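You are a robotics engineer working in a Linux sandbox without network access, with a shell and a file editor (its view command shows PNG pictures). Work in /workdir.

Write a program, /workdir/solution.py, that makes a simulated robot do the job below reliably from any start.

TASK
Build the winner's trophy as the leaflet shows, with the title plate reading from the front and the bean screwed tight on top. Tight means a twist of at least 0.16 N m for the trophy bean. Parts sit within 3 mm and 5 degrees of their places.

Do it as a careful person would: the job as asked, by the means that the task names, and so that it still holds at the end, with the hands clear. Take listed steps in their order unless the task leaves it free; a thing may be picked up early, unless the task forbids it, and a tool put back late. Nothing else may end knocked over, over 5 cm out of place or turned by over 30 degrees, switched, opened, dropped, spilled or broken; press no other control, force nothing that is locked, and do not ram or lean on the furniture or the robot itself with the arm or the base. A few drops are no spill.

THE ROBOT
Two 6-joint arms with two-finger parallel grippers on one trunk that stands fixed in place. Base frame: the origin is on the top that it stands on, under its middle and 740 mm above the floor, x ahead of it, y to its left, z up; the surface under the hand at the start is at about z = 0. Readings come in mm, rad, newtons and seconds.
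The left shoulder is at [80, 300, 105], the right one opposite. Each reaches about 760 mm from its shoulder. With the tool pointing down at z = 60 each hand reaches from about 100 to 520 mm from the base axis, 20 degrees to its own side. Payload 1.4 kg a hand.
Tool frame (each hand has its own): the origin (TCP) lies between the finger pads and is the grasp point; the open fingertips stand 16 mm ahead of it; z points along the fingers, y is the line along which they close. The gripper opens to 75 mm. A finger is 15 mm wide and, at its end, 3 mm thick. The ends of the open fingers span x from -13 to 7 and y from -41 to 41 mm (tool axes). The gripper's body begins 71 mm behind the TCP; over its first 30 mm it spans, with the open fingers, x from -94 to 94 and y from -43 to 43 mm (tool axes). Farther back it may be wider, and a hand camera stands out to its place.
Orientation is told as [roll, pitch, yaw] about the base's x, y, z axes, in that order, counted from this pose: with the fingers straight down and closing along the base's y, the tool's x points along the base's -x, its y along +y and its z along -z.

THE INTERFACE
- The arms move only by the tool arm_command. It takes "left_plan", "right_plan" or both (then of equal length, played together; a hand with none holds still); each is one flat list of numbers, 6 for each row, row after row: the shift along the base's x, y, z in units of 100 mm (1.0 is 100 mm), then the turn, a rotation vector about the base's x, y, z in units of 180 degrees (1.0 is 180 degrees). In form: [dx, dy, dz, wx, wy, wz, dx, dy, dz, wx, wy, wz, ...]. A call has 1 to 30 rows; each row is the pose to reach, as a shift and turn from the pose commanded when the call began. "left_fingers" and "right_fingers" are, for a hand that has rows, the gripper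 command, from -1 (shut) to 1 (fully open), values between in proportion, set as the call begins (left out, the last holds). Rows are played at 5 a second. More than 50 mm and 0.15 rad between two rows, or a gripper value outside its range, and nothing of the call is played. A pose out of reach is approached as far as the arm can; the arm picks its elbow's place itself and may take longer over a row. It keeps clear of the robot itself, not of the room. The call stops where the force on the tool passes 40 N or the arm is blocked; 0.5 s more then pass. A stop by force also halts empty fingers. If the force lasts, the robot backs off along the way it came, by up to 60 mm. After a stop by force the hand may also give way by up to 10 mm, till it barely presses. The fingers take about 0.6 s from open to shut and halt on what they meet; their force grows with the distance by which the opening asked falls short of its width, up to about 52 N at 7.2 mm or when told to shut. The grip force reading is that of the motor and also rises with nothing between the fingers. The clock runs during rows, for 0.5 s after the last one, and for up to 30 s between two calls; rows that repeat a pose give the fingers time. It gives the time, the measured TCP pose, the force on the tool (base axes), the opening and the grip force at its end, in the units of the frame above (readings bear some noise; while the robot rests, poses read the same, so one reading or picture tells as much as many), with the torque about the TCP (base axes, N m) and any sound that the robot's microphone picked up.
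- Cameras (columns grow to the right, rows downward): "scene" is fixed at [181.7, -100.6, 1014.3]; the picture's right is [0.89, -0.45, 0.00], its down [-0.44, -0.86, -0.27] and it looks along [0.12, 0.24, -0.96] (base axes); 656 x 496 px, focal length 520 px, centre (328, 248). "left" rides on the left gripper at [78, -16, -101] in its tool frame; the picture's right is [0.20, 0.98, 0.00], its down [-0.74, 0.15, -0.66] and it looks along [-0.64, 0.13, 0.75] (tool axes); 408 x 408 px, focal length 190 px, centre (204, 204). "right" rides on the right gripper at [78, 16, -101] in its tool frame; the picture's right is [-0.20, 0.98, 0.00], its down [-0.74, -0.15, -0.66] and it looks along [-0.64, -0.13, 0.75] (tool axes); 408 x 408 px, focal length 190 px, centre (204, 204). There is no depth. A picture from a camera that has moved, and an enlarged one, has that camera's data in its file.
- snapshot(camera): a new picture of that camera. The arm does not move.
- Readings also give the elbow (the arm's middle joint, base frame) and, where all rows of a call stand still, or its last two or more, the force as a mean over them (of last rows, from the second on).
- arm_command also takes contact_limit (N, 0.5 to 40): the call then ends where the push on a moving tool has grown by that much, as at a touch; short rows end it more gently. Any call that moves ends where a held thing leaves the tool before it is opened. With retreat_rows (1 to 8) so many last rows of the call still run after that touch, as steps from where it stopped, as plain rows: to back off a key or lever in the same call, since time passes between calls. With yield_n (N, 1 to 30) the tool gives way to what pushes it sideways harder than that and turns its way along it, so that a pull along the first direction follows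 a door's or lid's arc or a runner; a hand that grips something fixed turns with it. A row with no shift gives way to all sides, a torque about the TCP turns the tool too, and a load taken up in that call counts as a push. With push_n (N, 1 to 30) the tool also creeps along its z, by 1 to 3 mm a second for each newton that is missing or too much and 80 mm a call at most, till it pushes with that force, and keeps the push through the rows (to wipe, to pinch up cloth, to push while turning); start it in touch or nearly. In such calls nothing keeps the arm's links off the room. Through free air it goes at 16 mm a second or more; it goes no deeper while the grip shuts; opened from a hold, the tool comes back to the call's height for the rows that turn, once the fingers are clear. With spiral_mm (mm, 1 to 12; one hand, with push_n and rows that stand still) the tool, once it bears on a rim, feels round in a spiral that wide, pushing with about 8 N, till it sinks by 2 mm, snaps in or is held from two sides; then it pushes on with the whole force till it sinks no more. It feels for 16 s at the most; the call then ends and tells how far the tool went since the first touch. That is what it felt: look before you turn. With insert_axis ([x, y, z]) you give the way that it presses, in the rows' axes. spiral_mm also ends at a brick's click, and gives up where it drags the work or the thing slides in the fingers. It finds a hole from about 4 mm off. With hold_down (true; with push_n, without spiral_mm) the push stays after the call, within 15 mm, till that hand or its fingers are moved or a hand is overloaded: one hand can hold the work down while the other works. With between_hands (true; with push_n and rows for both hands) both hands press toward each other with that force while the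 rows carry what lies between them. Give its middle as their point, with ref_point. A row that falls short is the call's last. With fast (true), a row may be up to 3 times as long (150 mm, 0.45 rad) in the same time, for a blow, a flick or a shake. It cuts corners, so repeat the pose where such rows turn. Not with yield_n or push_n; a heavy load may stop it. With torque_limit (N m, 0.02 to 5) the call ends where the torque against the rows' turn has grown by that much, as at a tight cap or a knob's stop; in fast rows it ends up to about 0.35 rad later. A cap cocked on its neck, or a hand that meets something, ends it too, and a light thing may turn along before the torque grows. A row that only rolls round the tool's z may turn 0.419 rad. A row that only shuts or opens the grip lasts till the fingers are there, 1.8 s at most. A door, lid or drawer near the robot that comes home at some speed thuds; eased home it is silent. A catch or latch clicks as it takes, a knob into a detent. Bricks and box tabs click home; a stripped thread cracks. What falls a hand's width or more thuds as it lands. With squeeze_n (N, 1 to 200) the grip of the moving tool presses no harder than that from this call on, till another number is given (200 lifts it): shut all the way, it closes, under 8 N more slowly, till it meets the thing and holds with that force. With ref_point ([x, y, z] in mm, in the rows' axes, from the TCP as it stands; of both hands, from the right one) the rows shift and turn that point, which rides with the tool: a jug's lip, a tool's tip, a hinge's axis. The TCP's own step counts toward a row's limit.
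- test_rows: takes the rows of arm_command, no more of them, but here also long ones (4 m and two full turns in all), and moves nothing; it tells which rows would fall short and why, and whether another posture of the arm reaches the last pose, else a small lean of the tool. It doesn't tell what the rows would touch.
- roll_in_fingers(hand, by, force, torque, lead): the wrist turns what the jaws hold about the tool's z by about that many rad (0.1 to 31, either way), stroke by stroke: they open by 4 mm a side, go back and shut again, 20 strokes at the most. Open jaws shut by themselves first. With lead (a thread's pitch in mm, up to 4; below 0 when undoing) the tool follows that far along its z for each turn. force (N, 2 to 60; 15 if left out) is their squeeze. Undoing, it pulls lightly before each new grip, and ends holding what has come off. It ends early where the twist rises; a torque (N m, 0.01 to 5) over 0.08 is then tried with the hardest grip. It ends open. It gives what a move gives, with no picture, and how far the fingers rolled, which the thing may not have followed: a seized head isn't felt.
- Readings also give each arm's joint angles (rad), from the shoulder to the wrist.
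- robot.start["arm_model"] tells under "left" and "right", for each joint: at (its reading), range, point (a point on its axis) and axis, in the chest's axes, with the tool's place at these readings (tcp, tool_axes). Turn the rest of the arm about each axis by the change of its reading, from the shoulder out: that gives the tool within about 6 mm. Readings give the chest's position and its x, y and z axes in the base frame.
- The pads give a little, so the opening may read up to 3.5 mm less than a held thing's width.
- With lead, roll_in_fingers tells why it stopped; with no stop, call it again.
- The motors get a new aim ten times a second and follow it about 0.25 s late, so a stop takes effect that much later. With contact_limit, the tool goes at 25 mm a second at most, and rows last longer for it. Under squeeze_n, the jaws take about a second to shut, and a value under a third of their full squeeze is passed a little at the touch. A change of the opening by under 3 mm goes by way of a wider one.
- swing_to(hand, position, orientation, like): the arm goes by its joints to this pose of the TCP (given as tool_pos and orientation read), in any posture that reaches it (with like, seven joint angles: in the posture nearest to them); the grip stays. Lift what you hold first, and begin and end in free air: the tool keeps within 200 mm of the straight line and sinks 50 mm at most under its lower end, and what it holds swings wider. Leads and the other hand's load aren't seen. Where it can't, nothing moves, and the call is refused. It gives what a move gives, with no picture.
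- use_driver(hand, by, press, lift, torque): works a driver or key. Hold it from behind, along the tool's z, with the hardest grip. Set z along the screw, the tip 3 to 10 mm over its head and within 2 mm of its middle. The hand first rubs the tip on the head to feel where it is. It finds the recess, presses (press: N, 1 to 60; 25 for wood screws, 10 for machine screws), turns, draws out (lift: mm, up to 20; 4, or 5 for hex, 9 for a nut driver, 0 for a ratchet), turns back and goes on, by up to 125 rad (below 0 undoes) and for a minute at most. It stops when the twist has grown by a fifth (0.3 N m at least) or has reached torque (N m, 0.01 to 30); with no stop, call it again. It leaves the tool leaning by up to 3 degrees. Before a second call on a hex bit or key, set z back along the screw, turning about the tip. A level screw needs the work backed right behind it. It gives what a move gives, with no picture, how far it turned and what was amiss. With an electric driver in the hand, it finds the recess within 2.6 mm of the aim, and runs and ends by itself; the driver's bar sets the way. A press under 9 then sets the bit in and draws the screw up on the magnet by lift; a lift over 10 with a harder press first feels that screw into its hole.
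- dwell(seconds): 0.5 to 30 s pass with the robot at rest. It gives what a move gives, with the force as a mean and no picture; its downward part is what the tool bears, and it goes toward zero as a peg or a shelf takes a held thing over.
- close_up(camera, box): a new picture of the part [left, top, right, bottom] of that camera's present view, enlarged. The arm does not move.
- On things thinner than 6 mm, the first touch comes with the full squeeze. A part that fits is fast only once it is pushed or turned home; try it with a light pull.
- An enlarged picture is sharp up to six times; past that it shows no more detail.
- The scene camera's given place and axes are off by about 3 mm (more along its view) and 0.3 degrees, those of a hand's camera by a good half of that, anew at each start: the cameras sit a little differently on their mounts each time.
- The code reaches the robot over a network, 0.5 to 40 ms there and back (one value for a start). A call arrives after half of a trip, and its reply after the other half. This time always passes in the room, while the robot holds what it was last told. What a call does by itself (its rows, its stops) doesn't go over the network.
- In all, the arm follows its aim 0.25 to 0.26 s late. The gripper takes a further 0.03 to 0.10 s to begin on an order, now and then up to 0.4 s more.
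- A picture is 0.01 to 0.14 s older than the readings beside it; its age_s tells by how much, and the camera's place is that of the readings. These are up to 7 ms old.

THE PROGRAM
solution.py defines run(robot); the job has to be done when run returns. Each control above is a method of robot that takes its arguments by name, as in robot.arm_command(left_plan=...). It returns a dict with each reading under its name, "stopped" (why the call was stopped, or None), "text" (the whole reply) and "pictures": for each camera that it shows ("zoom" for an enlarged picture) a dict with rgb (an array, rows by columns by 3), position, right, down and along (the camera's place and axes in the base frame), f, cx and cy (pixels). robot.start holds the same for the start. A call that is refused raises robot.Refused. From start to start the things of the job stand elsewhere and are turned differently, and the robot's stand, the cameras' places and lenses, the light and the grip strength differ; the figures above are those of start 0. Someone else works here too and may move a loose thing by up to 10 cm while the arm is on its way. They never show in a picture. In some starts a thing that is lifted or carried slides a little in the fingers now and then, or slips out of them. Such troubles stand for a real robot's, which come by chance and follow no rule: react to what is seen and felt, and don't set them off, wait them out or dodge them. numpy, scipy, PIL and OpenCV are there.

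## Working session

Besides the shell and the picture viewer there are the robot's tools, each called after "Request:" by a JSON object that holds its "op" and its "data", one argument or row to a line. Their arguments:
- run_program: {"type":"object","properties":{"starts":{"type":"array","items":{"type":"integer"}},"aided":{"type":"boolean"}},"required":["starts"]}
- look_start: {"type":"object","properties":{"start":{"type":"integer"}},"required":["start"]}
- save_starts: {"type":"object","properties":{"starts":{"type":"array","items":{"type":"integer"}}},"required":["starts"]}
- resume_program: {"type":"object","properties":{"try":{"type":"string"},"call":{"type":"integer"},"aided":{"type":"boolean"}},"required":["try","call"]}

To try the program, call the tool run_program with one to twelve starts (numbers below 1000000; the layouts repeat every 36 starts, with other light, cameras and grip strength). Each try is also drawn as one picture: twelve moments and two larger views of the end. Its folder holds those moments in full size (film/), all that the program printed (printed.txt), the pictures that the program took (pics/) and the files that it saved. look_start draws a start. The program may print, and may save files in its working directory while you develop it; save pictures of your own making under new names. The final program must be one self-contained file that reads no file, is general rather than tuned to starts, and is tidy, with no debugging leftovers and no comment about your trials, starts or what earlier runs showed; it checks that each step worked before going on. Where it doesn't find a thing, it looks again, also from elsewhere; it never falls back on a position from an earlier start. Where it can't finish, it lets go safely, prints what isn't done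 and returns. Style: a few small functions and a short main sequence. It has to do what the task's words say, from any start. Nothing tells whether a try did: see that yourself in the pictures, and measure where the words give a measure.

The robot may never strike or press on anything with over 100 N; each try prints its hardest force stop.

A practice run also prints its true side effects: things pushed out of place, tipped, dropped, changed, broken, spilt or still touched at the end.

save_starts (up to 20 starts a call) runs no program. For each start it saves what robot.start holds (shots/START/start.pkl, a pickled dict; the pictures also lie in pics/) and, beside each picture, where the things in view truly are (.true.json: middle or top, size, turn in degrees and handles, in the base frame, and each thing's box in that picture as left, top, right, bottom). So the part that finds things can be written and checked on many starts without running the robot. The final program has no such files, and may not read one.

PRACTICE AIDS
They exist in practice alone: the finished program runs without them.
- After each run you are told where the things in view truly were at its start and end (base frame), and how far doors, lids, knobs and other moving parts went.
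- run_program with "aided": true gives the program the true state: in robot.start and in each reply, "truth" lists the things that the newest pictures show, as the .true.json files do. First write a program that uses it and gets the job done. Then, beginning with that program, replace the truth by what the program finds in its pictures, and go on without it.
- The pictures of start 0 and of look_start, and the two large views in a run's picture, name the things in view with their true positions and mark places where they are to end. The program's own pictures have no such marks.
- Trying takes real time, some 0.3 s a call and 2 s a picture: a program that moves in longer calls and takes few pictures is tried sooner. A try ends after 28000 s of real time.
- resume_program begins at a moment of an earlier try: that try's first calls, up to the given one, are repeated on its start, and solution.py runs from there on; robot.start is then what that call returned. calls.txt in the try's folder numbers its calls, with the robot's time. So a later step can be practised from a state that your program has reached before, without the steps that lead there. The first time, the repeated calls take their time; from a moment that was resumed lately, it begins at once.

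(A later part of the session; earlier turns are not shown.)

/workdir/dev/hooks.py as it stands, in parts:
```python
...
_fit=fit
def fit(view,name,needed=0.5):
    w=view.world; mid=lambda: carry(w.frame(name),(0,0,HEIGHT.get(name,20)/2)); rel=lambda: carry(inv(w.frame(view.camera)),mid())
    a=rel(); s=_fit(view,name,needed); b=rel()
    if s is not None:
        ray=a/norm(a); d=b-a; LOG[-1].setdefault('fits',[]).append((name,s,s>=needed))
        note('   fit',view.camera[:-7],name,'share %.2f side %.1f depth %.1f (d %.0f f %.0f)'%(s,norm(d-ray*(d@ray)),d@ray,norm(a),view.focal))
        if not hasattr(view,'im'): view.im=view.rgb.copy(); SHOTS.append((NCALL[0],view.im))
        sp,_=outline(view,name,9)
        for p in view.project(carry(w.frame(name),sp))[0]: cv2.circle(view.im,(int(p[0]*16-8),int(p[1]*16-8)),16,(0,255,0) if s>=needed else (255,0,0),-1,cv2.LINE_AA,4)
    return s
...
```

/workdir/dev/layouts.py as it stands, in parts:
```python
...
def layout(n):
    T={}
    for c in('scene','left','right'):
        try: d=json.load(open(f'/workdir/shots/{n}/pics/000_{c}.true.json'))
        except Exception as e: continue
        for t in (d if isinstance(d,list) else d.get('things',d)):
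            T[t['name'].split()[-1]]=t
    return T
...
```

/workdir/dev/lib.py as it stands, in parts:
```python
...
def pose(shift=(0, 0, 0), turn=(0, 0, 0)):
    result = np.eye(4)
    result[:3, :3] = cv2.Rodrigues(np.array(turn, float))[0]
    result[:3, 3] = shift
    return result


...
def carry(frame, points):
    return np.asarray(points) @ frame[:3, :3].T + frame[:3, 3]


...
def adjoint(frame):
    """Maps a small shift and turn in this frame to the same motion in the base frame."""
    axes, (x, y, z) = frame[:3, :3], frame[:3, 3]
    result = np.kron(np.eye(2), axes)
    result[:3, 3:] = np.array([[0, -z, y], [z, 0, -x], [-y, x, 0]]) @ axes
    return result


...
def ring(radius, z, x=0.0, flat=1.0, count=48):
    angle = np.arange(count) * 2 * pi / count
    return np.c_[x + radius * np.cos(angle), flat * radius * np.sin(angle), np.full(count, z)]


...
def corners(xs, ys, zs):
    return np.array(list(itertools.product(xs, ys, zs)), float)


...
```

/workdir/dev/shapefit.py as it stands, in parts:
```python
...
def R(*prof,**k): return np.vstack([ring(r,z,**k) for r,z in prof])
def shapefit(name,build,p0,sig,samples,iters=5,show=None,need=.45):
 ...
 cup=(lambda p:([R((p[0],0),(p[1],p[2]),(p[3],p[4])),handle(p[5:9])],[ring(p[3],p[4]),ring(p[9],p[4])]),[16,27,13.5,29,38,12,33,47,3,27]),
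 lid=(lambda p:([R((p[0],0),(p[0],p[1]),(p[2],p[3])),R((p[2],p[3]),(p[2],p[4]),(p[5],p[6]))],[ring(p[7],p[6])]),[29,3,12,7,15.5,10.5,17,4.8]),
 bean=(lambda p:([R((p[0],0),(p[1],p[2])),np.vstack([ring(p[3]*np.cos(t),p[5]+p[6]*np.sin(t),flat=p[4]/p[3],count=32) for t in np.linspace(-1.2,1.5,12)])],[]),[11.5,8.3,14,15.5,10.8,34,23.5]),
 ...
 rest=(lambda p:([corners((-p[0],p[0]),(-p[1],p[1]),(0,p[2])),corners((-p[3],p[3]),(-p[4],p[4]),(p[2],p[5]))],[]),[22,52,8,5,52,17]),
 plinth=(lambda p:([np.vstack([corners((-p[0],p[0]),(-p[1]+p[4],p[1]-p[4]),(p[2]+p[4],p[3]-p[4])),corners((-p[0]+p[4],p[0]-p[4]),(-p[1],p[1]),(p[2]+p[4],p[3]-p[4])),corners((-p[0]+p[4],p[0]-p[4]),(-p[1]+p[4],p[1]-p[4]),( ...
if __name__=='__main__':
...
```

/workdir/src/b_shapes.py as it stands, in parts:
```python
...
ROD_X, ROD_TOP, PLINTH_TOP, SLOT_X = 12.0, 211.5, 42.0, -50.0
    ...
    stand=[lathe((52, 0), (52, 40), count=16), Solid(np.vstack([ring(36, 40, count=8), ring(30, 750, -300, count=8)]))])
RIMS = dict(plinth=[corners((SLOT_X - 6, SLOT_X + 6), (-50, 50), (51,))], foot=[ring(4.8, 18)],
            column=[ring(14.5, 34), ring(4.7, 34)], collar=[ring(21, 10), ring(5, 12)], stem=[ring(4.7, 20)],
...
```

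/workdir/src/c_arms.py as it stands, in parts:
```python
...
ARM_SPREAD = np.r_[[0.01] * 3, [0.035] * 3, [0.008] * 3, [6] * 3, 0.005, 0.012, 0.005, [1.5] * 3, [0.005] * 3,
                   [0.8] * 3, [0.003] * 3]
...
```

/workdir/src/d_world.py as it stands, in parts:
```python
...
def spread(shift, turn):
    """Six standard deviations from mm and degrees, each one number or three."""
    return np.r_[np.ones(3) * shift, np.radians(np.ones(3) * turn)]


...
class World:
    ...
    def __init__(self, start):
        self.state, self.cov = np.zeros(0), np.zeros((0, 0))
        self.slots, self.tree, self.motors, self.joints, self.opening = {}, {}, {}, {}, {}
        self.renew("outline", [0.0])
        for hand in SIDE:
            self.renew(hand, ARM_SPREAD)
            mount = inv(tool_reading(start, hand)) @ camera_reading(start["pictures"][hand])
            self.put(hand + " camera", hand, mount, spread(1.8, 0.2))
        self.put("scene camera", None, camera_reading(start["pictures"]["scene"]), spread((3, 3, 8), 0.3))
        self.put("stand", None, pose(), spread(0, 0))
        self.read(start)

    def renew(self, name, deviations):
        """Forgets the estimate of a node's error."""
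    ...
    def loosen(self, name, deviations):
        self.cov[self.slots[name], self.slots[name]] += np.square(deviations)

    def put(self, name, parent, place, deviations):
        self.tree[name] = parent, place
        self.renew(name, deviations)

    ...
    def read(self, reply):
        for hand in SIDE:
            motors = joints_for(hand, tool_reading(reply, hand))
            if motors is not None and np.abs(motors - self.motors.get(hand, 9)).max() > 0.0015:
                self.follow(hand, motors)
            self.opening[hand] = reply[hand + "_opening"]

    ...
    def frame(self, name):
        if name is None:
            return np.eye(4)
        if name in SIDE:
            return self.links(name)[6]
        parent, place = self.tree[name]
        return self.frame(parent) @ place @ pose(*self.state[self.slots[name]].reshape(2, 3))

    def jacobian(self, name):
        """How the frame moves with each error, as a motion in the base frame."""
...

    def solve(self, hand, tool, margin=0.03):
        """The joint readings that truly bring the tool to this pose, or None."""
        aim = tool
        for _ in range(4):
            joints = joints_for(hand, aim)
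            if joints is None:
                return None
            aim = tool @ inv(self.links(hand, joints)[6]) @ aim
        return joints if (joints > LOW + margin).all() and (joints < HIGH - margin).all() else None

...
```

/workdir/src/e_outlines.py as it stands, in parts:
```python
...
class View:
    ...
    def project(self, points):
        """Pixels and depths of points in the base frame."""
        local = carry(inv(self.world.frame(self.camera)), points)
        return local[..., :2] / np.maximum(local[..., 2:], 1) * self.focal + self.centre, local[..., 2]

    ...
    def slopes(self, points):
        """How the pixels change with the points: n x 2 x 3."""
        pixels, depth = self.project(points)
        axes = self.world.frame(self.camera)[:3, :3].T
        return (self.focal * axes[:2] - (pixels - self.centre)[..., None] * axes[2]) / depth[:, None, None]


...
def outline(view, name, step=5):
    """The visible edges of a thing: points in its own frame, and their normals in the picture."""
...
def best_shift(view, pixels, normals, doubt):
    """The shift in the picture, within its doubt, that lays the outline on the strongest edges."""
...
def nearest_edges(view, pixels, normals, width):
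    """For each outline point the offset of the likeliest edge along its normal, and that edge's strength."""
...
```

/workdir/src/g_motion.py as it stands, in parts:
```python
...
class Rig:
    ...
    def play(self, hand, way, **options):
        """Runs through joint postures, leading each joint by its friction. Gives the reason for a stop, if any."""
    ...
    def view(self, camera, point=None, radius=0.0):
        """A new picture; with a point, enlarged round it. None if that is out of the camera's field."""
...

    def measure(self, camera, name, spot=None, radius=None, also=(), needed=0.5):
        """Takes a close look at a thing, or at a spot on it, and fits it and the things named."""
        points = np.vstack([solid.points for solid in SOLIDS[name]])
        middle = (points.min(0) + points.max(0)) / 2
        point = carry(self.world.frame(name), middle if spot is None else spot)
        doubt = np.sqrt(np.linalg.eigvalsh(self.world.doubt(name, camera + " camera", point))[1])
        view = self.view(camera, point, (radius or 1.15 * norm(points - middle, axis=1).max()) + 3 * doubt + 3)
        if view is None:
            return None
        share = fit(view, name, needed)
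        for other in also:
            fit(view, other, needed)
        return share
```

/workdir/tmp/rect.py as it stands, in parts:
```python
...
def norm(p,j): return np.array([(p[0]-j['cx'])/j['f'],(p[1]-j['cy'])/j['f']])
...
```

View /workdir/tmp/a.png

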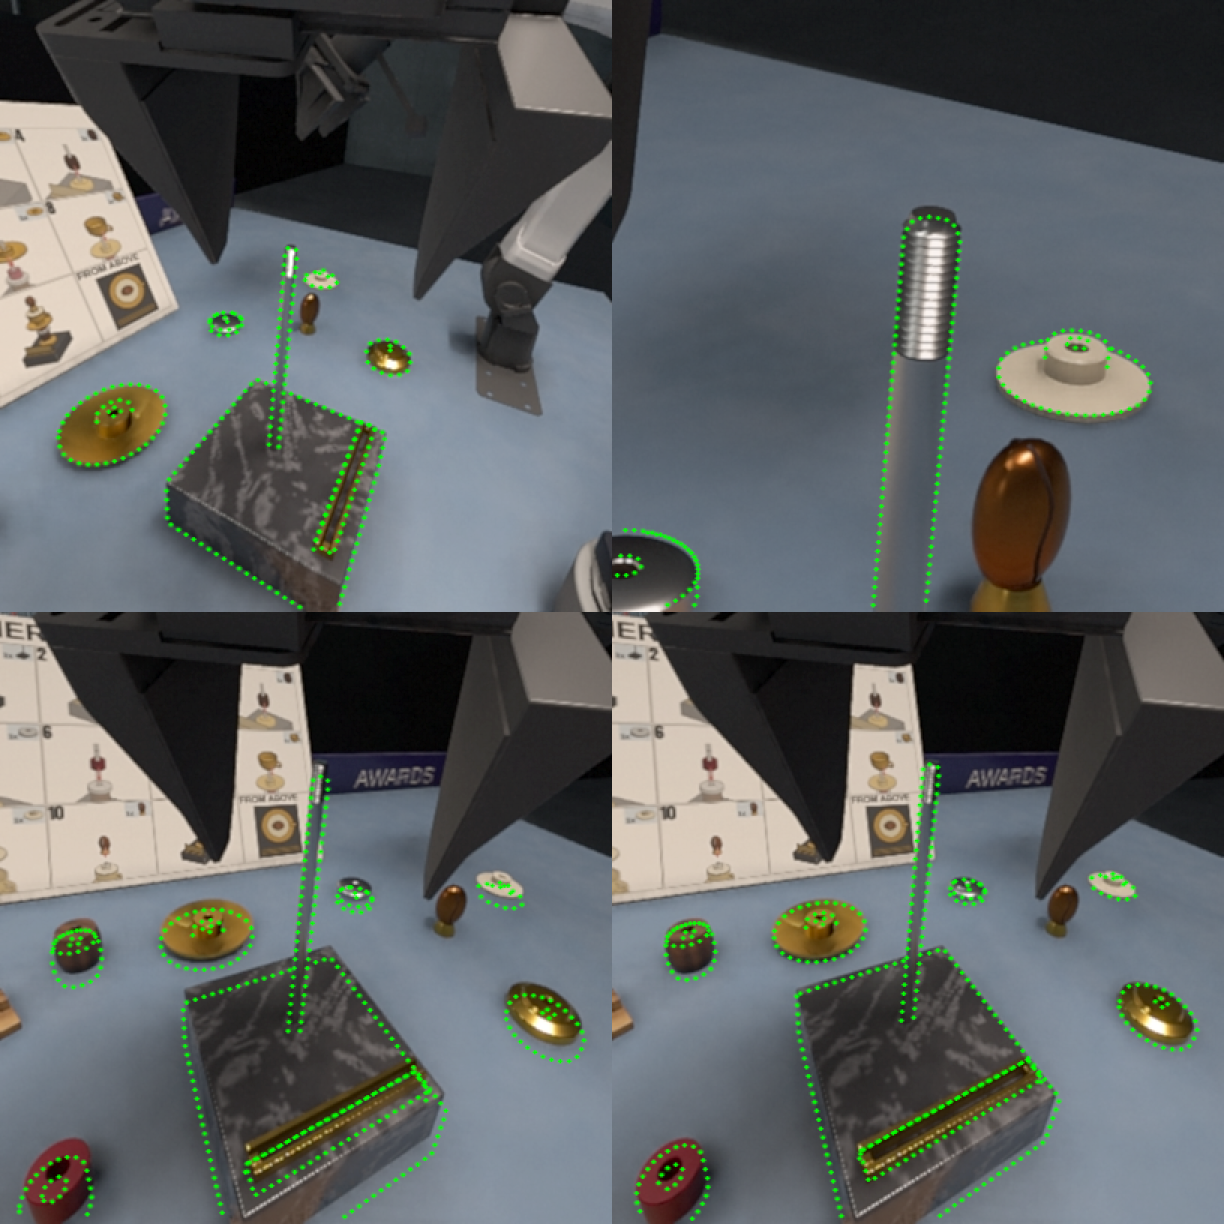

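```bash
cd /workdir; python3 - <<'E'
s=open('src/e_outlines.py').read()
a=s.index("def fit(view")
s=s[:a]+'''def fit(view, name, needed=0.6):
    """Lays a thing's outline on the picture and, if it sits well, lets the filter learn from that.

    Gives the share of the outline that lies on edges, or None if too little of it is in sight.
    """
    world = view.world
    spots, normals = outline(view, name)
    if len(spots) < 12:
        return None
    points = carry(world.frame(name), spots)
    middle = points.mean(0)
    slope = view.slopes(middle[None])[0]
    per_mm = norm(slope[0])
    doubt = slope @ world.doubt(name, view.camera, middle) @ slope.T + per_mm ** 2 * np.eye(2)
    shift = best_shift(view, view.project(points)[0], normals, 2 * doubt)
    world.renew("picture", np.r_[spread(hypot(0.2, 0.3 / per_mm), 0.2), hypot(0.25, 0.1 * per_mm)])
    prior, own = world.state.copy(), world.slots["picture"]
    for count, width in enumerate(np.array([4, 4, 3, 3, 2, 2, 1.5, 1.5]) * max(1, per_mm / 4)):
        if count in (1, 4):
            spots, normals = outline(view, name)
            if len(spots) < 12:
                world.state = prior
                return None
        motion = np.zeros((7, len(prior)))
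        motion[:6] = adjoint(pose(-middle)) @ (world.jacobian(name) - world.jacobian(view.camera))
        motion[:, own] = np.eye(7)
        points = carry(world.frame(name), spots)
        pull = np.einsum("ni,nij->nj", normals, view.slopes(points))
        rows = np.c_[pull, np.cross(points - middle, pull), np.ones(len(pull))]
        lead = shift * (count == 0) + normals * (rows @ world.state[own])[:, None]
        offset, strength = nearest_edges(view, view.project(points)[0] + lead, normals, width)
        weight = strength / (1 + (offset / (0.8 * width)) ** 2) ** 2
        weight *= min(1, 20 / (weight.sum() + 1e-9)) / (0.35 * width) ** 2
        miss = offset + normals @ shift * (count == 0) + rows @ (motion @ (world.state - prior))
        evidence = motion, rows.T @ (rows * weight[:, None]), rows.T @ (weight * miss)
        world.state = prior + world.gain(*evidence[:2], trust=0.2) @ evidence[2]
    world.state, share = prior, np.mean((np.abs(offset) < 0.8 * width) & (strength > 0.4))
    if share >= needed:
        world.learn(name, view.camera, *evidence)
    return share


'''
open('src/e_outlines.py','w').write(s)
s=open('src/d_world.py').read()
s=s.replace('        self.renew("outline", [0.0])\n','')
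s=s.replace("    def solve(self",'''    def gain(self, motion, info, trust=1.0):
        cross = self.cov @ motion.T / trust
        return cross @ inv(np.eye(len(info)) + info @ motion @ cross)

    def learn(self, name, camera, motion, info, pull):
        """The Kalman update. A surprise is put down to the thing having shifted or to the arm's play."""
        hand = self.tree[camera][0]
        for share in 0.15 * 1.5 ** np.arange(8):
            if pull @ motion @ (self.gain(motion, info, 0.01) - self.gain(motion, info)) @ pull < 13:
                break
            self.loosen(name, share * self.give[name])
            if hand:
                self.loosen(hand, 2 * share * ARM_SPREAD * (np.arange(len(ARM_SPREAD)) >= 21))
        gain = self.gain(motion, info)
        self.state = self.state + gain @ pull
        cov = self.cov - gain @ info @ motion @ self.cov
        self.cov = (cov + cov.T) / 2

    def solve(self''')
s=s.replace("        self.tree[name] = parent, place\n","        self.tree[name], self.give[name] = (parent, place), deviations\n")
s=s.replace("self.slots, self.tree, self.motors, self.joints, self.opening = {}, {}, {}, {}, {}","self.slots, self.tree, self.give = {}, {}, {}\n        self.motors, self.joints, self.opening = {}, {}, {}")
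open('src/d_world.py','w').write(s)
s=open('src/b_shapes.py').read()
s=s.replace("RIMS = dict(plinth=[corners((SLOT_X - 6, SLOT_X + 6), (-50, 50), (51,))], foot=[ring(4.8, 18)],","RIMS = dict(plinth=[corners((SLOT_X - 6, SLOT_X + 6), (-50, 50), (51,)), ring(2.9, ROD_TOP, ROD_X)],\n            foot=[ring(4.8, 18)],")
open('src/b_shapes.py','w').write(s)
for f in('src/g_motion.py','dev/hooks.py'):
    s=open(f).read().replace("needed=0.5","needed=0.6"); open(f,'w').write(s)
s=open('dev/shapefit.py').read()
s=s.replace("R((p[0],0),(p[0],p[1]),(p[2],p[3])),R((p[2],p[3]),(p[2],p[4]),(p[5],p[6]))],[ring(p[7],p[6])]),[29,3,12,7,15.5,10.5,17,4.8])","R((p[0],p[8]),(p[0],p[1]),(p[2],p[3])),R((p[2],p[3]),(p[2],p[4]),(p[5],p[6]))],[ring(p[7],p[6])]),[29,3,12,7,14.5,11,16,4.8,1])")
s=s.replace("(-p[7],p[7]),(p[8],))])","(-p[7],p[7]),(p[8],)),ring(p[13],p[14],p[10])])")
open('dev/shapefit.py','w').write(s)
E
dev/build.sh; cd dev; export OMP_NUM_THREADS=1; (python3 shapefit.py lid foot plinth > ../tmp/o1 2>&1 & python3 replay.py 012_start0 012_start19 012_start28; wait); cat ../tmp/o1; python3 -c "
from layouts import *
for k,v in layout(0).items(): print(k,v['size'],v['foot_top_z'])"
```

```text
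012_start0 left 3.9/18.2 1.0/4.0 0.4/2.9 1.0/3.3 0.0/4.4! 0.0/1.9! 3.4/3.6 0.6/3.5 1.2/2.0 0.8/1.7 1.0/1.9! 0.4/2.0 0.4/1.7 1.3/1.7 1.4/1.8 1.3/1.7
012_start0 right 8.5/20.3! 1.7/2.5 2.4/2.9 2.0/2.6! 0.0/2.4! 0.1/2.1! 2.4/2.5 2.3/2.2 2.1/2.5 0.9/1.9! 0.5/1.7 0.7/1.5 1.6/1.9 1.1/2.0
012_start19 left 14.8/20.0 2.4/3.6 0.7/1.1 2.6/2.8 3.3/3.9 1.1/2.6 0.9/2.4 0.6/2.3 0.9/2.1 0.5/2.0 1.6/2.1 0.7/1.8 0.5/1.7! 0.6/1.7!
012_start19 right 5.0/19.8 5.6/6.1 0.8/2.3 0.8/2.0 1.8/3.5 0.8/2.2 1.0/2.2 1.0/2.1 1.2/2.2 0.4/1.1 0.5/1.9 1.5/2.0 1.4/2.3 0.8/1.9 0.8/1.7 2.0/2.1
012_start28 left 6.8/20.5 13.5/8.4 1.9/3.4 3.9/3.4 5.5/3.5 3.1/3.5 5.3/3.3 1.1/3.1 2.8/2.3 0.7/2.3 0.9/1.7 3.4/1.9
012_start28 right 6.3/21.2 2.0/7.4 2.5/2.4 1.4/4.2 0.9/1.3 2.4/3.4 2.6/3.0 1.2/2.7 0.9/1.8 1.1/2.1 0.8/1.9 1.6/2.2 1.4/2.0 2.8/1.8 2.2/2.0
Traceback (most recent call last):
  File "/workdir/dev/shapefit.py", line 56, in <module>
    shapefit(n,*B[n],1.5,sm)
    ~~~~~~~~^^^^^^^^^^^^^^^^
  File "/workdir/dev/shapefit.py", line 31, in shapefit
    J=w.jacobian(name)-w.jacobian(v.camera); S=J@cv@J.T+1e-9*np.eye(6); A=r[:,2:]; M=A.T@(A*wt[:,None]); b=A.T@(wt*r[:,0]); M[:6,:6]+=inv(S); b[:6]+=inv(S)@J@(st-w.state)
                                               ~^~~
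ValueError: matmul: Input operand 1 has a mismatch in its core dimension 0, with gufunc signature (n?,k),(k,m?)->(n?,m?) (size 150 is different from 157)
plate [90.0, 3.0, 36.0] [8.0, 44.0]
foot [56.0, 56.0, 18.0] [0.0, 18.0]
column [34.0, 32.0, 34.0] [0.0, 34.0]
collar [42.0, 42.0, 12.0] [0.0, 12.0]
stem [26.0, 25.0, 20.0] [0.0, 20.0]
saucer [84.0, 84.0, 20.0] [0.0, 20.0]
cup [78.0, 58.0, 38.0] [0.0, 38.0]
lid [58.0, 58.0, 17.0] [0.0, 17.0]
bean [31.0, 23.0, 58.0] [0.0, 58.0]
rest [104.0, 44.0, 17.0] [0.0, 17.0]
plinth [116.0, 130.0, 211.0] [0.0, 211.0]
leaflet [420.0, 193.0, 265.0] [0.0, 265.0]
```

```bash
cd /workdir; wc -l src/*.py; cat src/a_geometry.py src/b_shapes.py
```

```text
  116 src/a_geometry.py
   30 src/b_shapes.py
   87 src/c_arms.py
  143 src/d_world.py
  149 src/e_outlines.py
  152 src/g_motion.py
   26 src/h_views.py
  703 total
"""Builds the winner's trophy: the plate into its slot, seven parts onto the rod, the bean on top.

One Kalman filter holds the places of all things together with the errors of the arms and
cameras. Outlines fitted to the pictures feed it, and every move is aimed through it.
Units are mm and rad, poses are 4 x 4 matrices.
"""
import itertools
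from math import acos, asin, atan2, hypot, pi, radians

import cv2
import numpy as np
from numpy.linalg import inv, norm
from scipy.ndimage import gaussian_filter1d
from scipy.spatial import ConvexHull
from scipy.spatial.transform import Rotation

# ---------------------------------------------------------------- geometry

X, Y, Z = np.eye(3)


def pose(shift=(0, 0, 0), turn=(0, 0, 0)):
    result = np.eye(4)
    result[:3, :3] = cv2.Rodrigues(np.array(turn, float))[0]
    result[:3, 3] = shift
    return result


def turn_of(frame):
    return Rotation.from_matrix(frame[:3, :3]).as_rotvec()


def yaw_of(frame):
    return atan2(frame[1, 0], frame[0, 0])


def wrap(angle):
    return (angle + pi) % (2 * pi) - pi


def carry(frame, points):
    return np.asarray(points) @ frame[:3, :3].T + frame[:3, 3]


def raised(frame, height):
    return pose(height * Z) @ frame


def adjoint(frame):
    """Maps a small shift and turn in this frame to the same motion in the base frame."""
    axes, (x, y, z) = frame[:3, :3], frame[:3, 3]
    result = np.kron(np.eye(2), axes)
    result[:3, 3:] = np.array([[0, -z, y], [z, 0, -x], [-y, x, 0]]) @ axes
    return result


def between(start, end, step=30.0, angle=0.1):
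    """Poses along the straight way from start (left out) to end."""
    shift, turn = end[:3, 3] - start[:3, 3], turn_of(inv(start) @ end)
    count = int(max(norm(shift) / step, norm(turn) / angle)) + 1
    return [pose(shift * t) @ start @ pose(turn=turn * t) for t in np.arange(1, count + 1) / count]


class Solid:
    """A convex body: its corners, its faces and a ball around it."""

    def __init__(self, points):
        hull = ConvexHull(points)
        self.points = points[hull.vertices]
        self.faces = np.unique(hull.equations.round(5), axis=0)
        self.middle = (points.min(0) + points.max(0)) / 2
        self.radius = norm(points - self.middle, axis=1).max()

    def heights(self, points):
        return points @ self.faces[:, :3].T + self.faces[:, 3]

    def blocks(self, eye, points, margin):
        """Which of the sight lines from the eye to the points pass through this body."""
        near, far = self.heights(eye) - margin, self.heights(points) - margin
        share = near / (near - far + 1e-9)
        enter = np.where(near > 0, np.where(far < 0, share, 2), 0).max(1)
        return enter < np.where((near <= 0) & (far > 0), share, 1).min(1)


def ring(radius, z, x=0.0, flat=1.0, count=48):
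    angle = np.arange(count) * 2 * pi / count
    return np.c_[x + radius * np.cos(angle), flat * radius * np.sin(angle), np.full(count, z)]


def lathe(*profile, **options):
    return Solid(np.vstack([ring(radius, z, **options) for radius, z in profile]))


def corners(xs, ys, zs):
    return np.array(list(itertools.product(xs, ys, zs)), float)


def block(*spans):
    return Solid(corners(*spans))


def clearance(movers, fixed, enough=40.0):
    """A lower bound of the distance between two lists of (solid, frame), told up to `enough`."""
    if not movers or not fixed:
        return enough
    balls = [np.array([[*carry(f, s.middle), s.radius] for s, f in group]) for group in (movers, fixed)]
    apart = norm(balls[0][:, None, :3] - balls[1][:, :3], axis=2) - balls[0][:, 3:] - balls[1][:, 3]
    for i, j in np.argwhere(apart < enough):
        (a, frame_a), (b, frame_b) = movers[i], fixed[j]
        relative = inv(frame_a) @ frame_b
        gap = b.heights(carry(inv(relative), a.points)).min(0).max()
        if gap < enough:
            enough = min(enough, max(gap, a.heights(carry(relative, b.points)).min(0).max()))
    return enough


# ---------------------------------------------------------------- the things

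ROD_X, ROD_TOP, PLINTH_TOP, SLOT_X = 12.0, 211.5, 42.0, -50.0
ORDER = ["foot", "column", "collar", "stem", "saucer", "cup", "lid"]
HEIGHT = dict(foot=18, column=34, collar=12, stem=20, saucer=20, cup=38, lid=17, bean=58, plate=36)
BEAN = [(16 * np.cos(t), 33.3 + 24.5 * np.sin(t)) for t in np.linspace(-1.2, 1.5, 12)]
HANDLE = [((37.8 + (7 + 3.3 * np.cos(b)) * np.cos(a)), 3.3 * np.sin(b), 23.5 + (7 + 3.3 * np.cos(b)) * np.sin(a))
          for a in np.linspace(-pi / 2, pi / 2, 9) for b in np.linspace(-pi / 2, pi / 2, 5)]
SOLIDS = dict(
    plinth=[Solid(np.vstack([corners((-x, x), (-y, y), zs) for x, y, zs in
                             ((65, 57, (3, 41)), (64, 58, (3, 41)), (64, 57, (2, PLINTH_TOP)))])),
            block((SLOT_X - 6, SLOT_X + 6), (-50, 50), (PLINTH_TOP, 51)),
            lathe((3.8, PLINTH_TOP), (3.8, 209.8), (2.9, ROD_TOP), x=ROD_X)],
    foot=[lathe((28, 0), (28, 9.3), (18, 18))],
    column=[lathe((14.5, 0), (16.5, 8.5), (17, 17), (16.5, 25.5), (14.5, 34))],
    collar=[lathe((18.5, 0), (21, 2), (21, 10), (18.5, 12))],
    stem=[lathe((12.4, 0), (13, 0.6), (13, 19.4), (12.4, 20))],
    saucer=[lathe((15, 0), (42, 9), (42, 12.2)), lathe((14, 12.2), (14, 19), (13.2, 20))],
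    cup=[lathe((15, 0), (27, 13.5), (29, 38)), Solid(np.vstack([HANDLE, corners((27,), (-2.3, 2.3), (13.2, 33.8))]))],
    lid=[lathe((29, 2), (29, 4), (12, 8)), lathe((12, 8), (12, 15.5), (11, 17))],
    bean=[lathe((12, 0), (8.3, 14)), lathe(*BEAN, flat=0.7, count=32)],
    plate=[block((-1.5, 1.5), (-45, 45), (0, 36))],
    rest=[block((-22, 22), (-52, 52), (0, 7)), block((-5.7, 5.7), (-51.5, 51.5), (7, 16))],
    leaflet=[Solid(np.vstack([corners((-96, 96), (-210, 210), (0,)), corners((57,), (-210, 210), (265,))]))],
    stand=[lathe((52, 0), (52, 40), count=16), Solid(np.vstack([ring(36, 40, count=8), ring(30, 750, -300, count=8)]))])
RIMS = dict(plinth=[corners((SLOT_X - 6, SLOT_X + 6), (-50, 50), (51,)), ring(2.9, ROD_TOP, ROD_X)],
            foot=[ring(4.8, 18)],
            column=[ring(14.5, 34), ring(4.7, 34)], collar=[ring(21, 10), ring(5, 12)], stem=[ring(4.7, 20)],
            saucer=[ring(5, 20)], cup=[ring(29, 38)], lid=[ring(4.7, 17)])
```

```bash
cd /workdir; cat src/c_arms.py src/d_world.py
```

```text
# ---------------------------------------------------------------- the arms

SIDE = dict(left=1, right=-1)
OTHER = dict(left="right", right="left")
DOWN = pose(turn=pi * Y)
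AXES = (Z, Y, Y, Y, Z, X)
STEPS = [pose(), pose(20 * X), pose(264 * Z, -pi / 2 * Y), pose((245, 0, 60)), pose(74 * X), pose()]
FLANGE = pose(turn=pi / 2 * Y) @ pose((44, 0, 166.3))
LOW = np.array([-2.58, -1.536, 0.035, -1.536, -1.45, -2.06])
HIGH = np.array([2.58, 2.06, 3.054, 1.536, 1.45, 2.06])
FRICTION = np.array([3.5, 7, 8, 8, 7, 6]) / 1000  # how far a motor trails its command
BACKLASH = np.array([3.2, 0.9, 0.3, 0.5, 1.4, 1.2]) / 1000  # how far a link trails its motor
# Spreads of an arm's errors: joint zeros, sag, place of its base, of its tool, and a passing remainder.
ARM_SPREAD = np.r_[[0.01] * 3, [0.035] * 3, [0.008] * 3, [6] * 3, 0.005, 0.012, 0.005, [1.5] * 3, [0.005] * 3,
                   [0.8] * 3, [0.003] * 3]
LINKS = [[lathe((48, -105), (48, 45), count=12)], [block((-38, 38), (-45, 45), (-35, 300))],
         [Solid(np.vstack([corners((-35, 60), (-45, 45), (-35, 95)), corners((280,), (-38, 38), (25, 95))]))],
         [block((-30, 108), (-36, 36), (-34, 85))], [], []]
PALM = [block((-96, 6), (-43, 43), (-97, -70)), lathe((34, -215), (34, -97), x=-44, count=12),
        block((-94, -70), (-15, 15), (-125, -95))]
TIP = [(16, 0, 2.5), (9, -7, 3.2), (-13, -22, 6)]
ROOT = [(-13, -22, 6), (-55, -55, 25), (-70, -55, 25)]
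SPUR = [(-42, -45, 8), (-56, -96, 14), (-70, -96, 14)]


def finger_piece(sections, side):
    """From (z, x of the slanting edge, thickness), with the pad in the plane y = 0."""
    return Solid(np.vstack([corners((x, 7), (0, side * thick), (z,)) for z, x, thick in sections]))


FINGERS = {side: [finger_piece(piece, side) for piece in (TIP, ROOT, SPUR)] for side in (1, -1)}
LENSES = {hand: [block((68, 100), (-17 * side - 16, -17 * side + 16), (-124, -96)),
                 block((-15, 80), (-24, 24), (-128, -113))] for hand, side in SIDE.items()}


def chain(hand, joints, base=np.eye(4)):
    """The frames of the six links and of the tool."""
    frames = [pose((60, 300 * SIDE[hand], 105)) @ base]
    for step, axis, angle in zip(STEPS, AXES, joints):
        frames.append(frames[-1] @ step @ pose(turn=axis * angle))
    return frames[1:] + [frames[-1] @ FLANGE]


def joints_for(hand, tool):
    """The joint angles at which the readings give this tool pose, or None."""
    wrist = tool @ inv(FLANGE)
    x, y, z = wrist[:3, 3] - (60, 300 * SIDE[hand], 105)
    swing = atan2(y, x)
    axes = pose(turn=-swing * Z) @ wrist
    pitch = atan2(-axes[2, 0], axes[0, 0])
    out, up = hypot(x, y) - 20 - 74 * np.cos(pitch), z + 74 * np.sin(pitch)
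    span, forearm = hypot(out, up), hypot(245, 60)
    if not 15 < span < 264 + forearm - 3:
        return None
    shoulder = atan2(out, up) - acos((264 ** 2 + span ** 2 - forearm ** 2) / (528 * span))
    elbow = pi - acos((264 ** 2 + forearm ** 2 - span ** 2) / (528 * forearm)) + atan2(60, 245)
    return np.array([swing, shoulder, elbow, pitch - shoulder - elbow + pi / 2,
                     asin(np.clip(axes[1, 0], -1, 1)), atan2(-axes[1, 2], axes[1, 1])])


def true_chain(hand, joints, errors):
    """The chain with the arm's errors, and the load on the three joints that sag."""
    frames = chain(hand, joints)
    reach = [frame[:2, 3] @ frames[0][:2, 0] for frame in frames]
    load = [np.dot([0, 0, 1.4, 0.7, 0.7, 0.4, 0.3], np.subtract(reach, reach[1])) / 800,
            np.dot([0, 0, 0, 0.7, 0.7, 0.4, 0.3], np.subtract(reach, reach[2])) / 500,
            np.dot([0, 0, 0, 0, 0.5, 0.1, 0.3], np.subtract(reach, reach[3])) / 100]
    frames = chain(hand, joints + errors[:6] + np.r_[0, (0.006 + errors[6:9]) * load, 0, 0],
                   pose(errors[9:12], errors[12:15]))
    frames[6] = frames[6] @ pose(*(errors[15:21] + errors[21:]).reshape(2, 3))
    return frames, load


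def hand_bodies(hand, tool, opening):
    fingers = [(piece, tool @ pose(side * opening / 2 * Y)) for side in FINGERS for piece in FINGERS[side]]
    return fingers + [(solid, tool) for solid in PALM + LENSES[hand]]


def link_bodies(frames):
    return [(solid, frame) for solids, frame in zip(LINKS, frames) for solid in solids]


def pointing(heading, tilt):
    """The tool closing level, with its fingers tilted from straight down toward the heading."""
    return pose(turn=heading * Z) @ pose(turn=-tilt * Y) @ DOWN


# ---------------------------------------------------------------- what is known of the world

def spread(shift, turn):
    """Six standard deviations from mm and degrees, each one number or three."""
    return np.r_[np.ones(3) * shift, np.radians(np.ones(3) * turn)]


def tool_reading(reply, hand):
    frame = pose(reply[hand + "_tool_pos"], Rotation.from_euler("xyz", reply[hand + "_orientation"]).as_rotvec())
    return frame @ DOWN


def camera_reading(picture):
    frame = pose(picture["position"])
    frame[:3, :3] = Rotation.from_matrix(np.c_[picture["right"], picture["down"], picture["along"]]).as_matrix()
    return frame


class World:
    """A tree of frames (hands, cameras, things) whose errors one Kalman filter estimates."""

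    def __init__(self, start):
        self.state, self.cov = np.zeros(0), np.zeros((0, 0))
        self.slots, self.tree, self.give = {}, {}, {}
        self.motors, self.joints, self.opening = {}, {}, {}
        for hand in SIDE:
            self.renew(hand, ARM_SPREAD)
            mount = inv(tool_reading(start, hand)) @ camera_reading(start["pictures"][hand])
            self.put(hand + " camera", hand, mount, spread(1.8, 0.2))
        self.put("scene camera", None, camera_reading(start["pictures"]["scene"]), spread((3, 3, 8), 0.3))
        self.put("stand", None, pose(), spread(0, 0))
        self.read(start)

    def renew(self, name, deviations):
        """Forgets the estimate of a node's error."""
        if name not in self.slots:
            self.slots[name] = len(self.state) + np.arange(len(deviations))
            self.state, self.cov = np.pad(self.state, (0, len(deviations))), np.pad(self.cov, (0, len(deviations)))
        slots = self.slots[name]
        self.state[slots] = self.cov[slots] = self.cov[:, slots] = 0
        self.loosen(name, deviations)

    def loosen(self, name, deviations):
        self.cov[self.slots[name], self.slots[name]] += np.square(deviations)

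    def put(self, name, parent, place, deviations):
        self.tree[name], self.give[name] = (parent, place), deviations
        self.renew(name, deviations)

    def hand_over(self, name, parent, deviations):
        """Leaves a thing where it is, but lets it move with another parent from now on."""
        self.put(name, parent, inv(self.frame(parent)) @ self.frame(name), deviations)

    def follow(self, hand, motors):
        """Moves the links after the motors, through the backlash; the passing error fades on the way."""
        before = self.joints.get(hand, motors)
        self.motors[hand], self.joints[hand] = motors, np.clip(before, motors - BACKLASH, motors + BACKLASH)
        moved = norm(self.joints[hand] - before)
        slots, keep = self.slots[hand][21:], np.exp(-moved / 0.6 - min(0.1, 10 * moved))
        self.state[slots] *= keep
        self.cov[slots] *= keep
        self.cov[:, slots] *= keep
        self.cov[slots, slots] += (1 - keep ** 2) * ARM_SPREAD[21:] ** 2

    def read(self, reply):
        for hand in SIDE:
            motors = joints_for(hand, tool_reading(reply, hand))
            if motors is not None and np.abs(motors - self.motors.get(hand, 9)).max() > 0.0015:
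                self.follow(hand, motors)
            self.opening[hand] = reply[hand + "_opening"]

    def links(self, hand, joints=None):
        return true_chain(hand, self.joints[hand] if joints is None else joints, self.state[self.slots[hand]])[0]

    def frame(self, name):
        if name is None:
            return np.eye(4)
        if name in SIDE:
            return self.links(name)[6]
        parent, place = self.tree[name]
        return self.frame(parent) @ place @ pose(*self.state[self.slots[name]].reshape(2, 3))

    def jacobian(self, name):
        """How the frame moves with each error, as a motion in the base frame."""
        result = np.zeros((6, len(self.state)))
        if name in SIDE:
            frames, load = true_chain(name, self.joints[name], self.state[self.slots[name]])
            hinges = np.array([adjoint(frame)[:, 3:] @ axis for frame, axis in zip(frames, AXES)]).T
            base, tool = adjoint(pose(frames[0][:3, 3])), adjoint(frames[6])
            result[:, self.slots[name]] = np.hstack([hinges, hinges[:, 1:4] * load, base, tool, tool])
        elif name is not None:
            result = self.jacobian(self.tree[name][0])
            result[:, self.slots[name]] = adjoint(self.frame(name))
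        return result

    def doubt(self, name, other, point):
        """The covariance of a point of one frame as seen from another."""
        motion = adjoint(pose(-point))[:3] @ (self.jacobian(name) - self.jacobian(other))
        return motion @ self.cov @ motion.T

    def gain(self, motion, info, trust=1.0):
        cross = self.cov @ motion.T / trust
        return cross @ inv(np.eye(len(info)) + info @ motion @ cross)

    def learn(self, name, camera, motion, info, pull):
        """The Kalman update. A surprise is put down to the thing having shifted or to the arm's play."""
        hand = self.tree[camera][0]
        for share in 0.15 * 1.5 ** np.arange(8):
            if pull @ motion @ (self.gain(motion, info, 0.01) - self.gain(motion, info)) @ pull < 13:
                break
            self.loosen(name, share * self.give[name])
            if hand:
                self.loosen(hand, 2 * share * ARM_SPREAD * (np.arange(len(ARM_SPREAD)) >= 21))
        gain = self.gain(motion, info)
        self.state = self.state + gain @ pull
        cov = self.cov - gain @ info @ motion @ self.cov
        self.cov = (cov + cov.T) / 2

    def solve(self, hand, tool, margin=0.03):
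        """The joint readings that truly bring the tool to this pose, or None."""
        aim = tool
        for _ in range(4):
            joints = joints_for(hand, aim)
            if joints is None:
                return None
            aim = tool @ inv(self.links(hand, joints)[6]) @ aim
        return joints if (joints > LOW + margin).all() and (joints < HIGH - margin).all() else None

    def things(self, parent=...):
        return [name for name in SOLIDS if name in self.tree and parent in (..., self.tree[name][0])]

    def bodies(self, names):
        result = []
        for name in names:
            if name in SIDE:
                frames = self.links(name)
                result += hand_bodies(name, frames[6], self.opening[name]) + link_bodies(frames)
            else:
                frame = self.frame(name)
                result += [(solid, frame) for solid in SOLIDS[name]]
        return result
```

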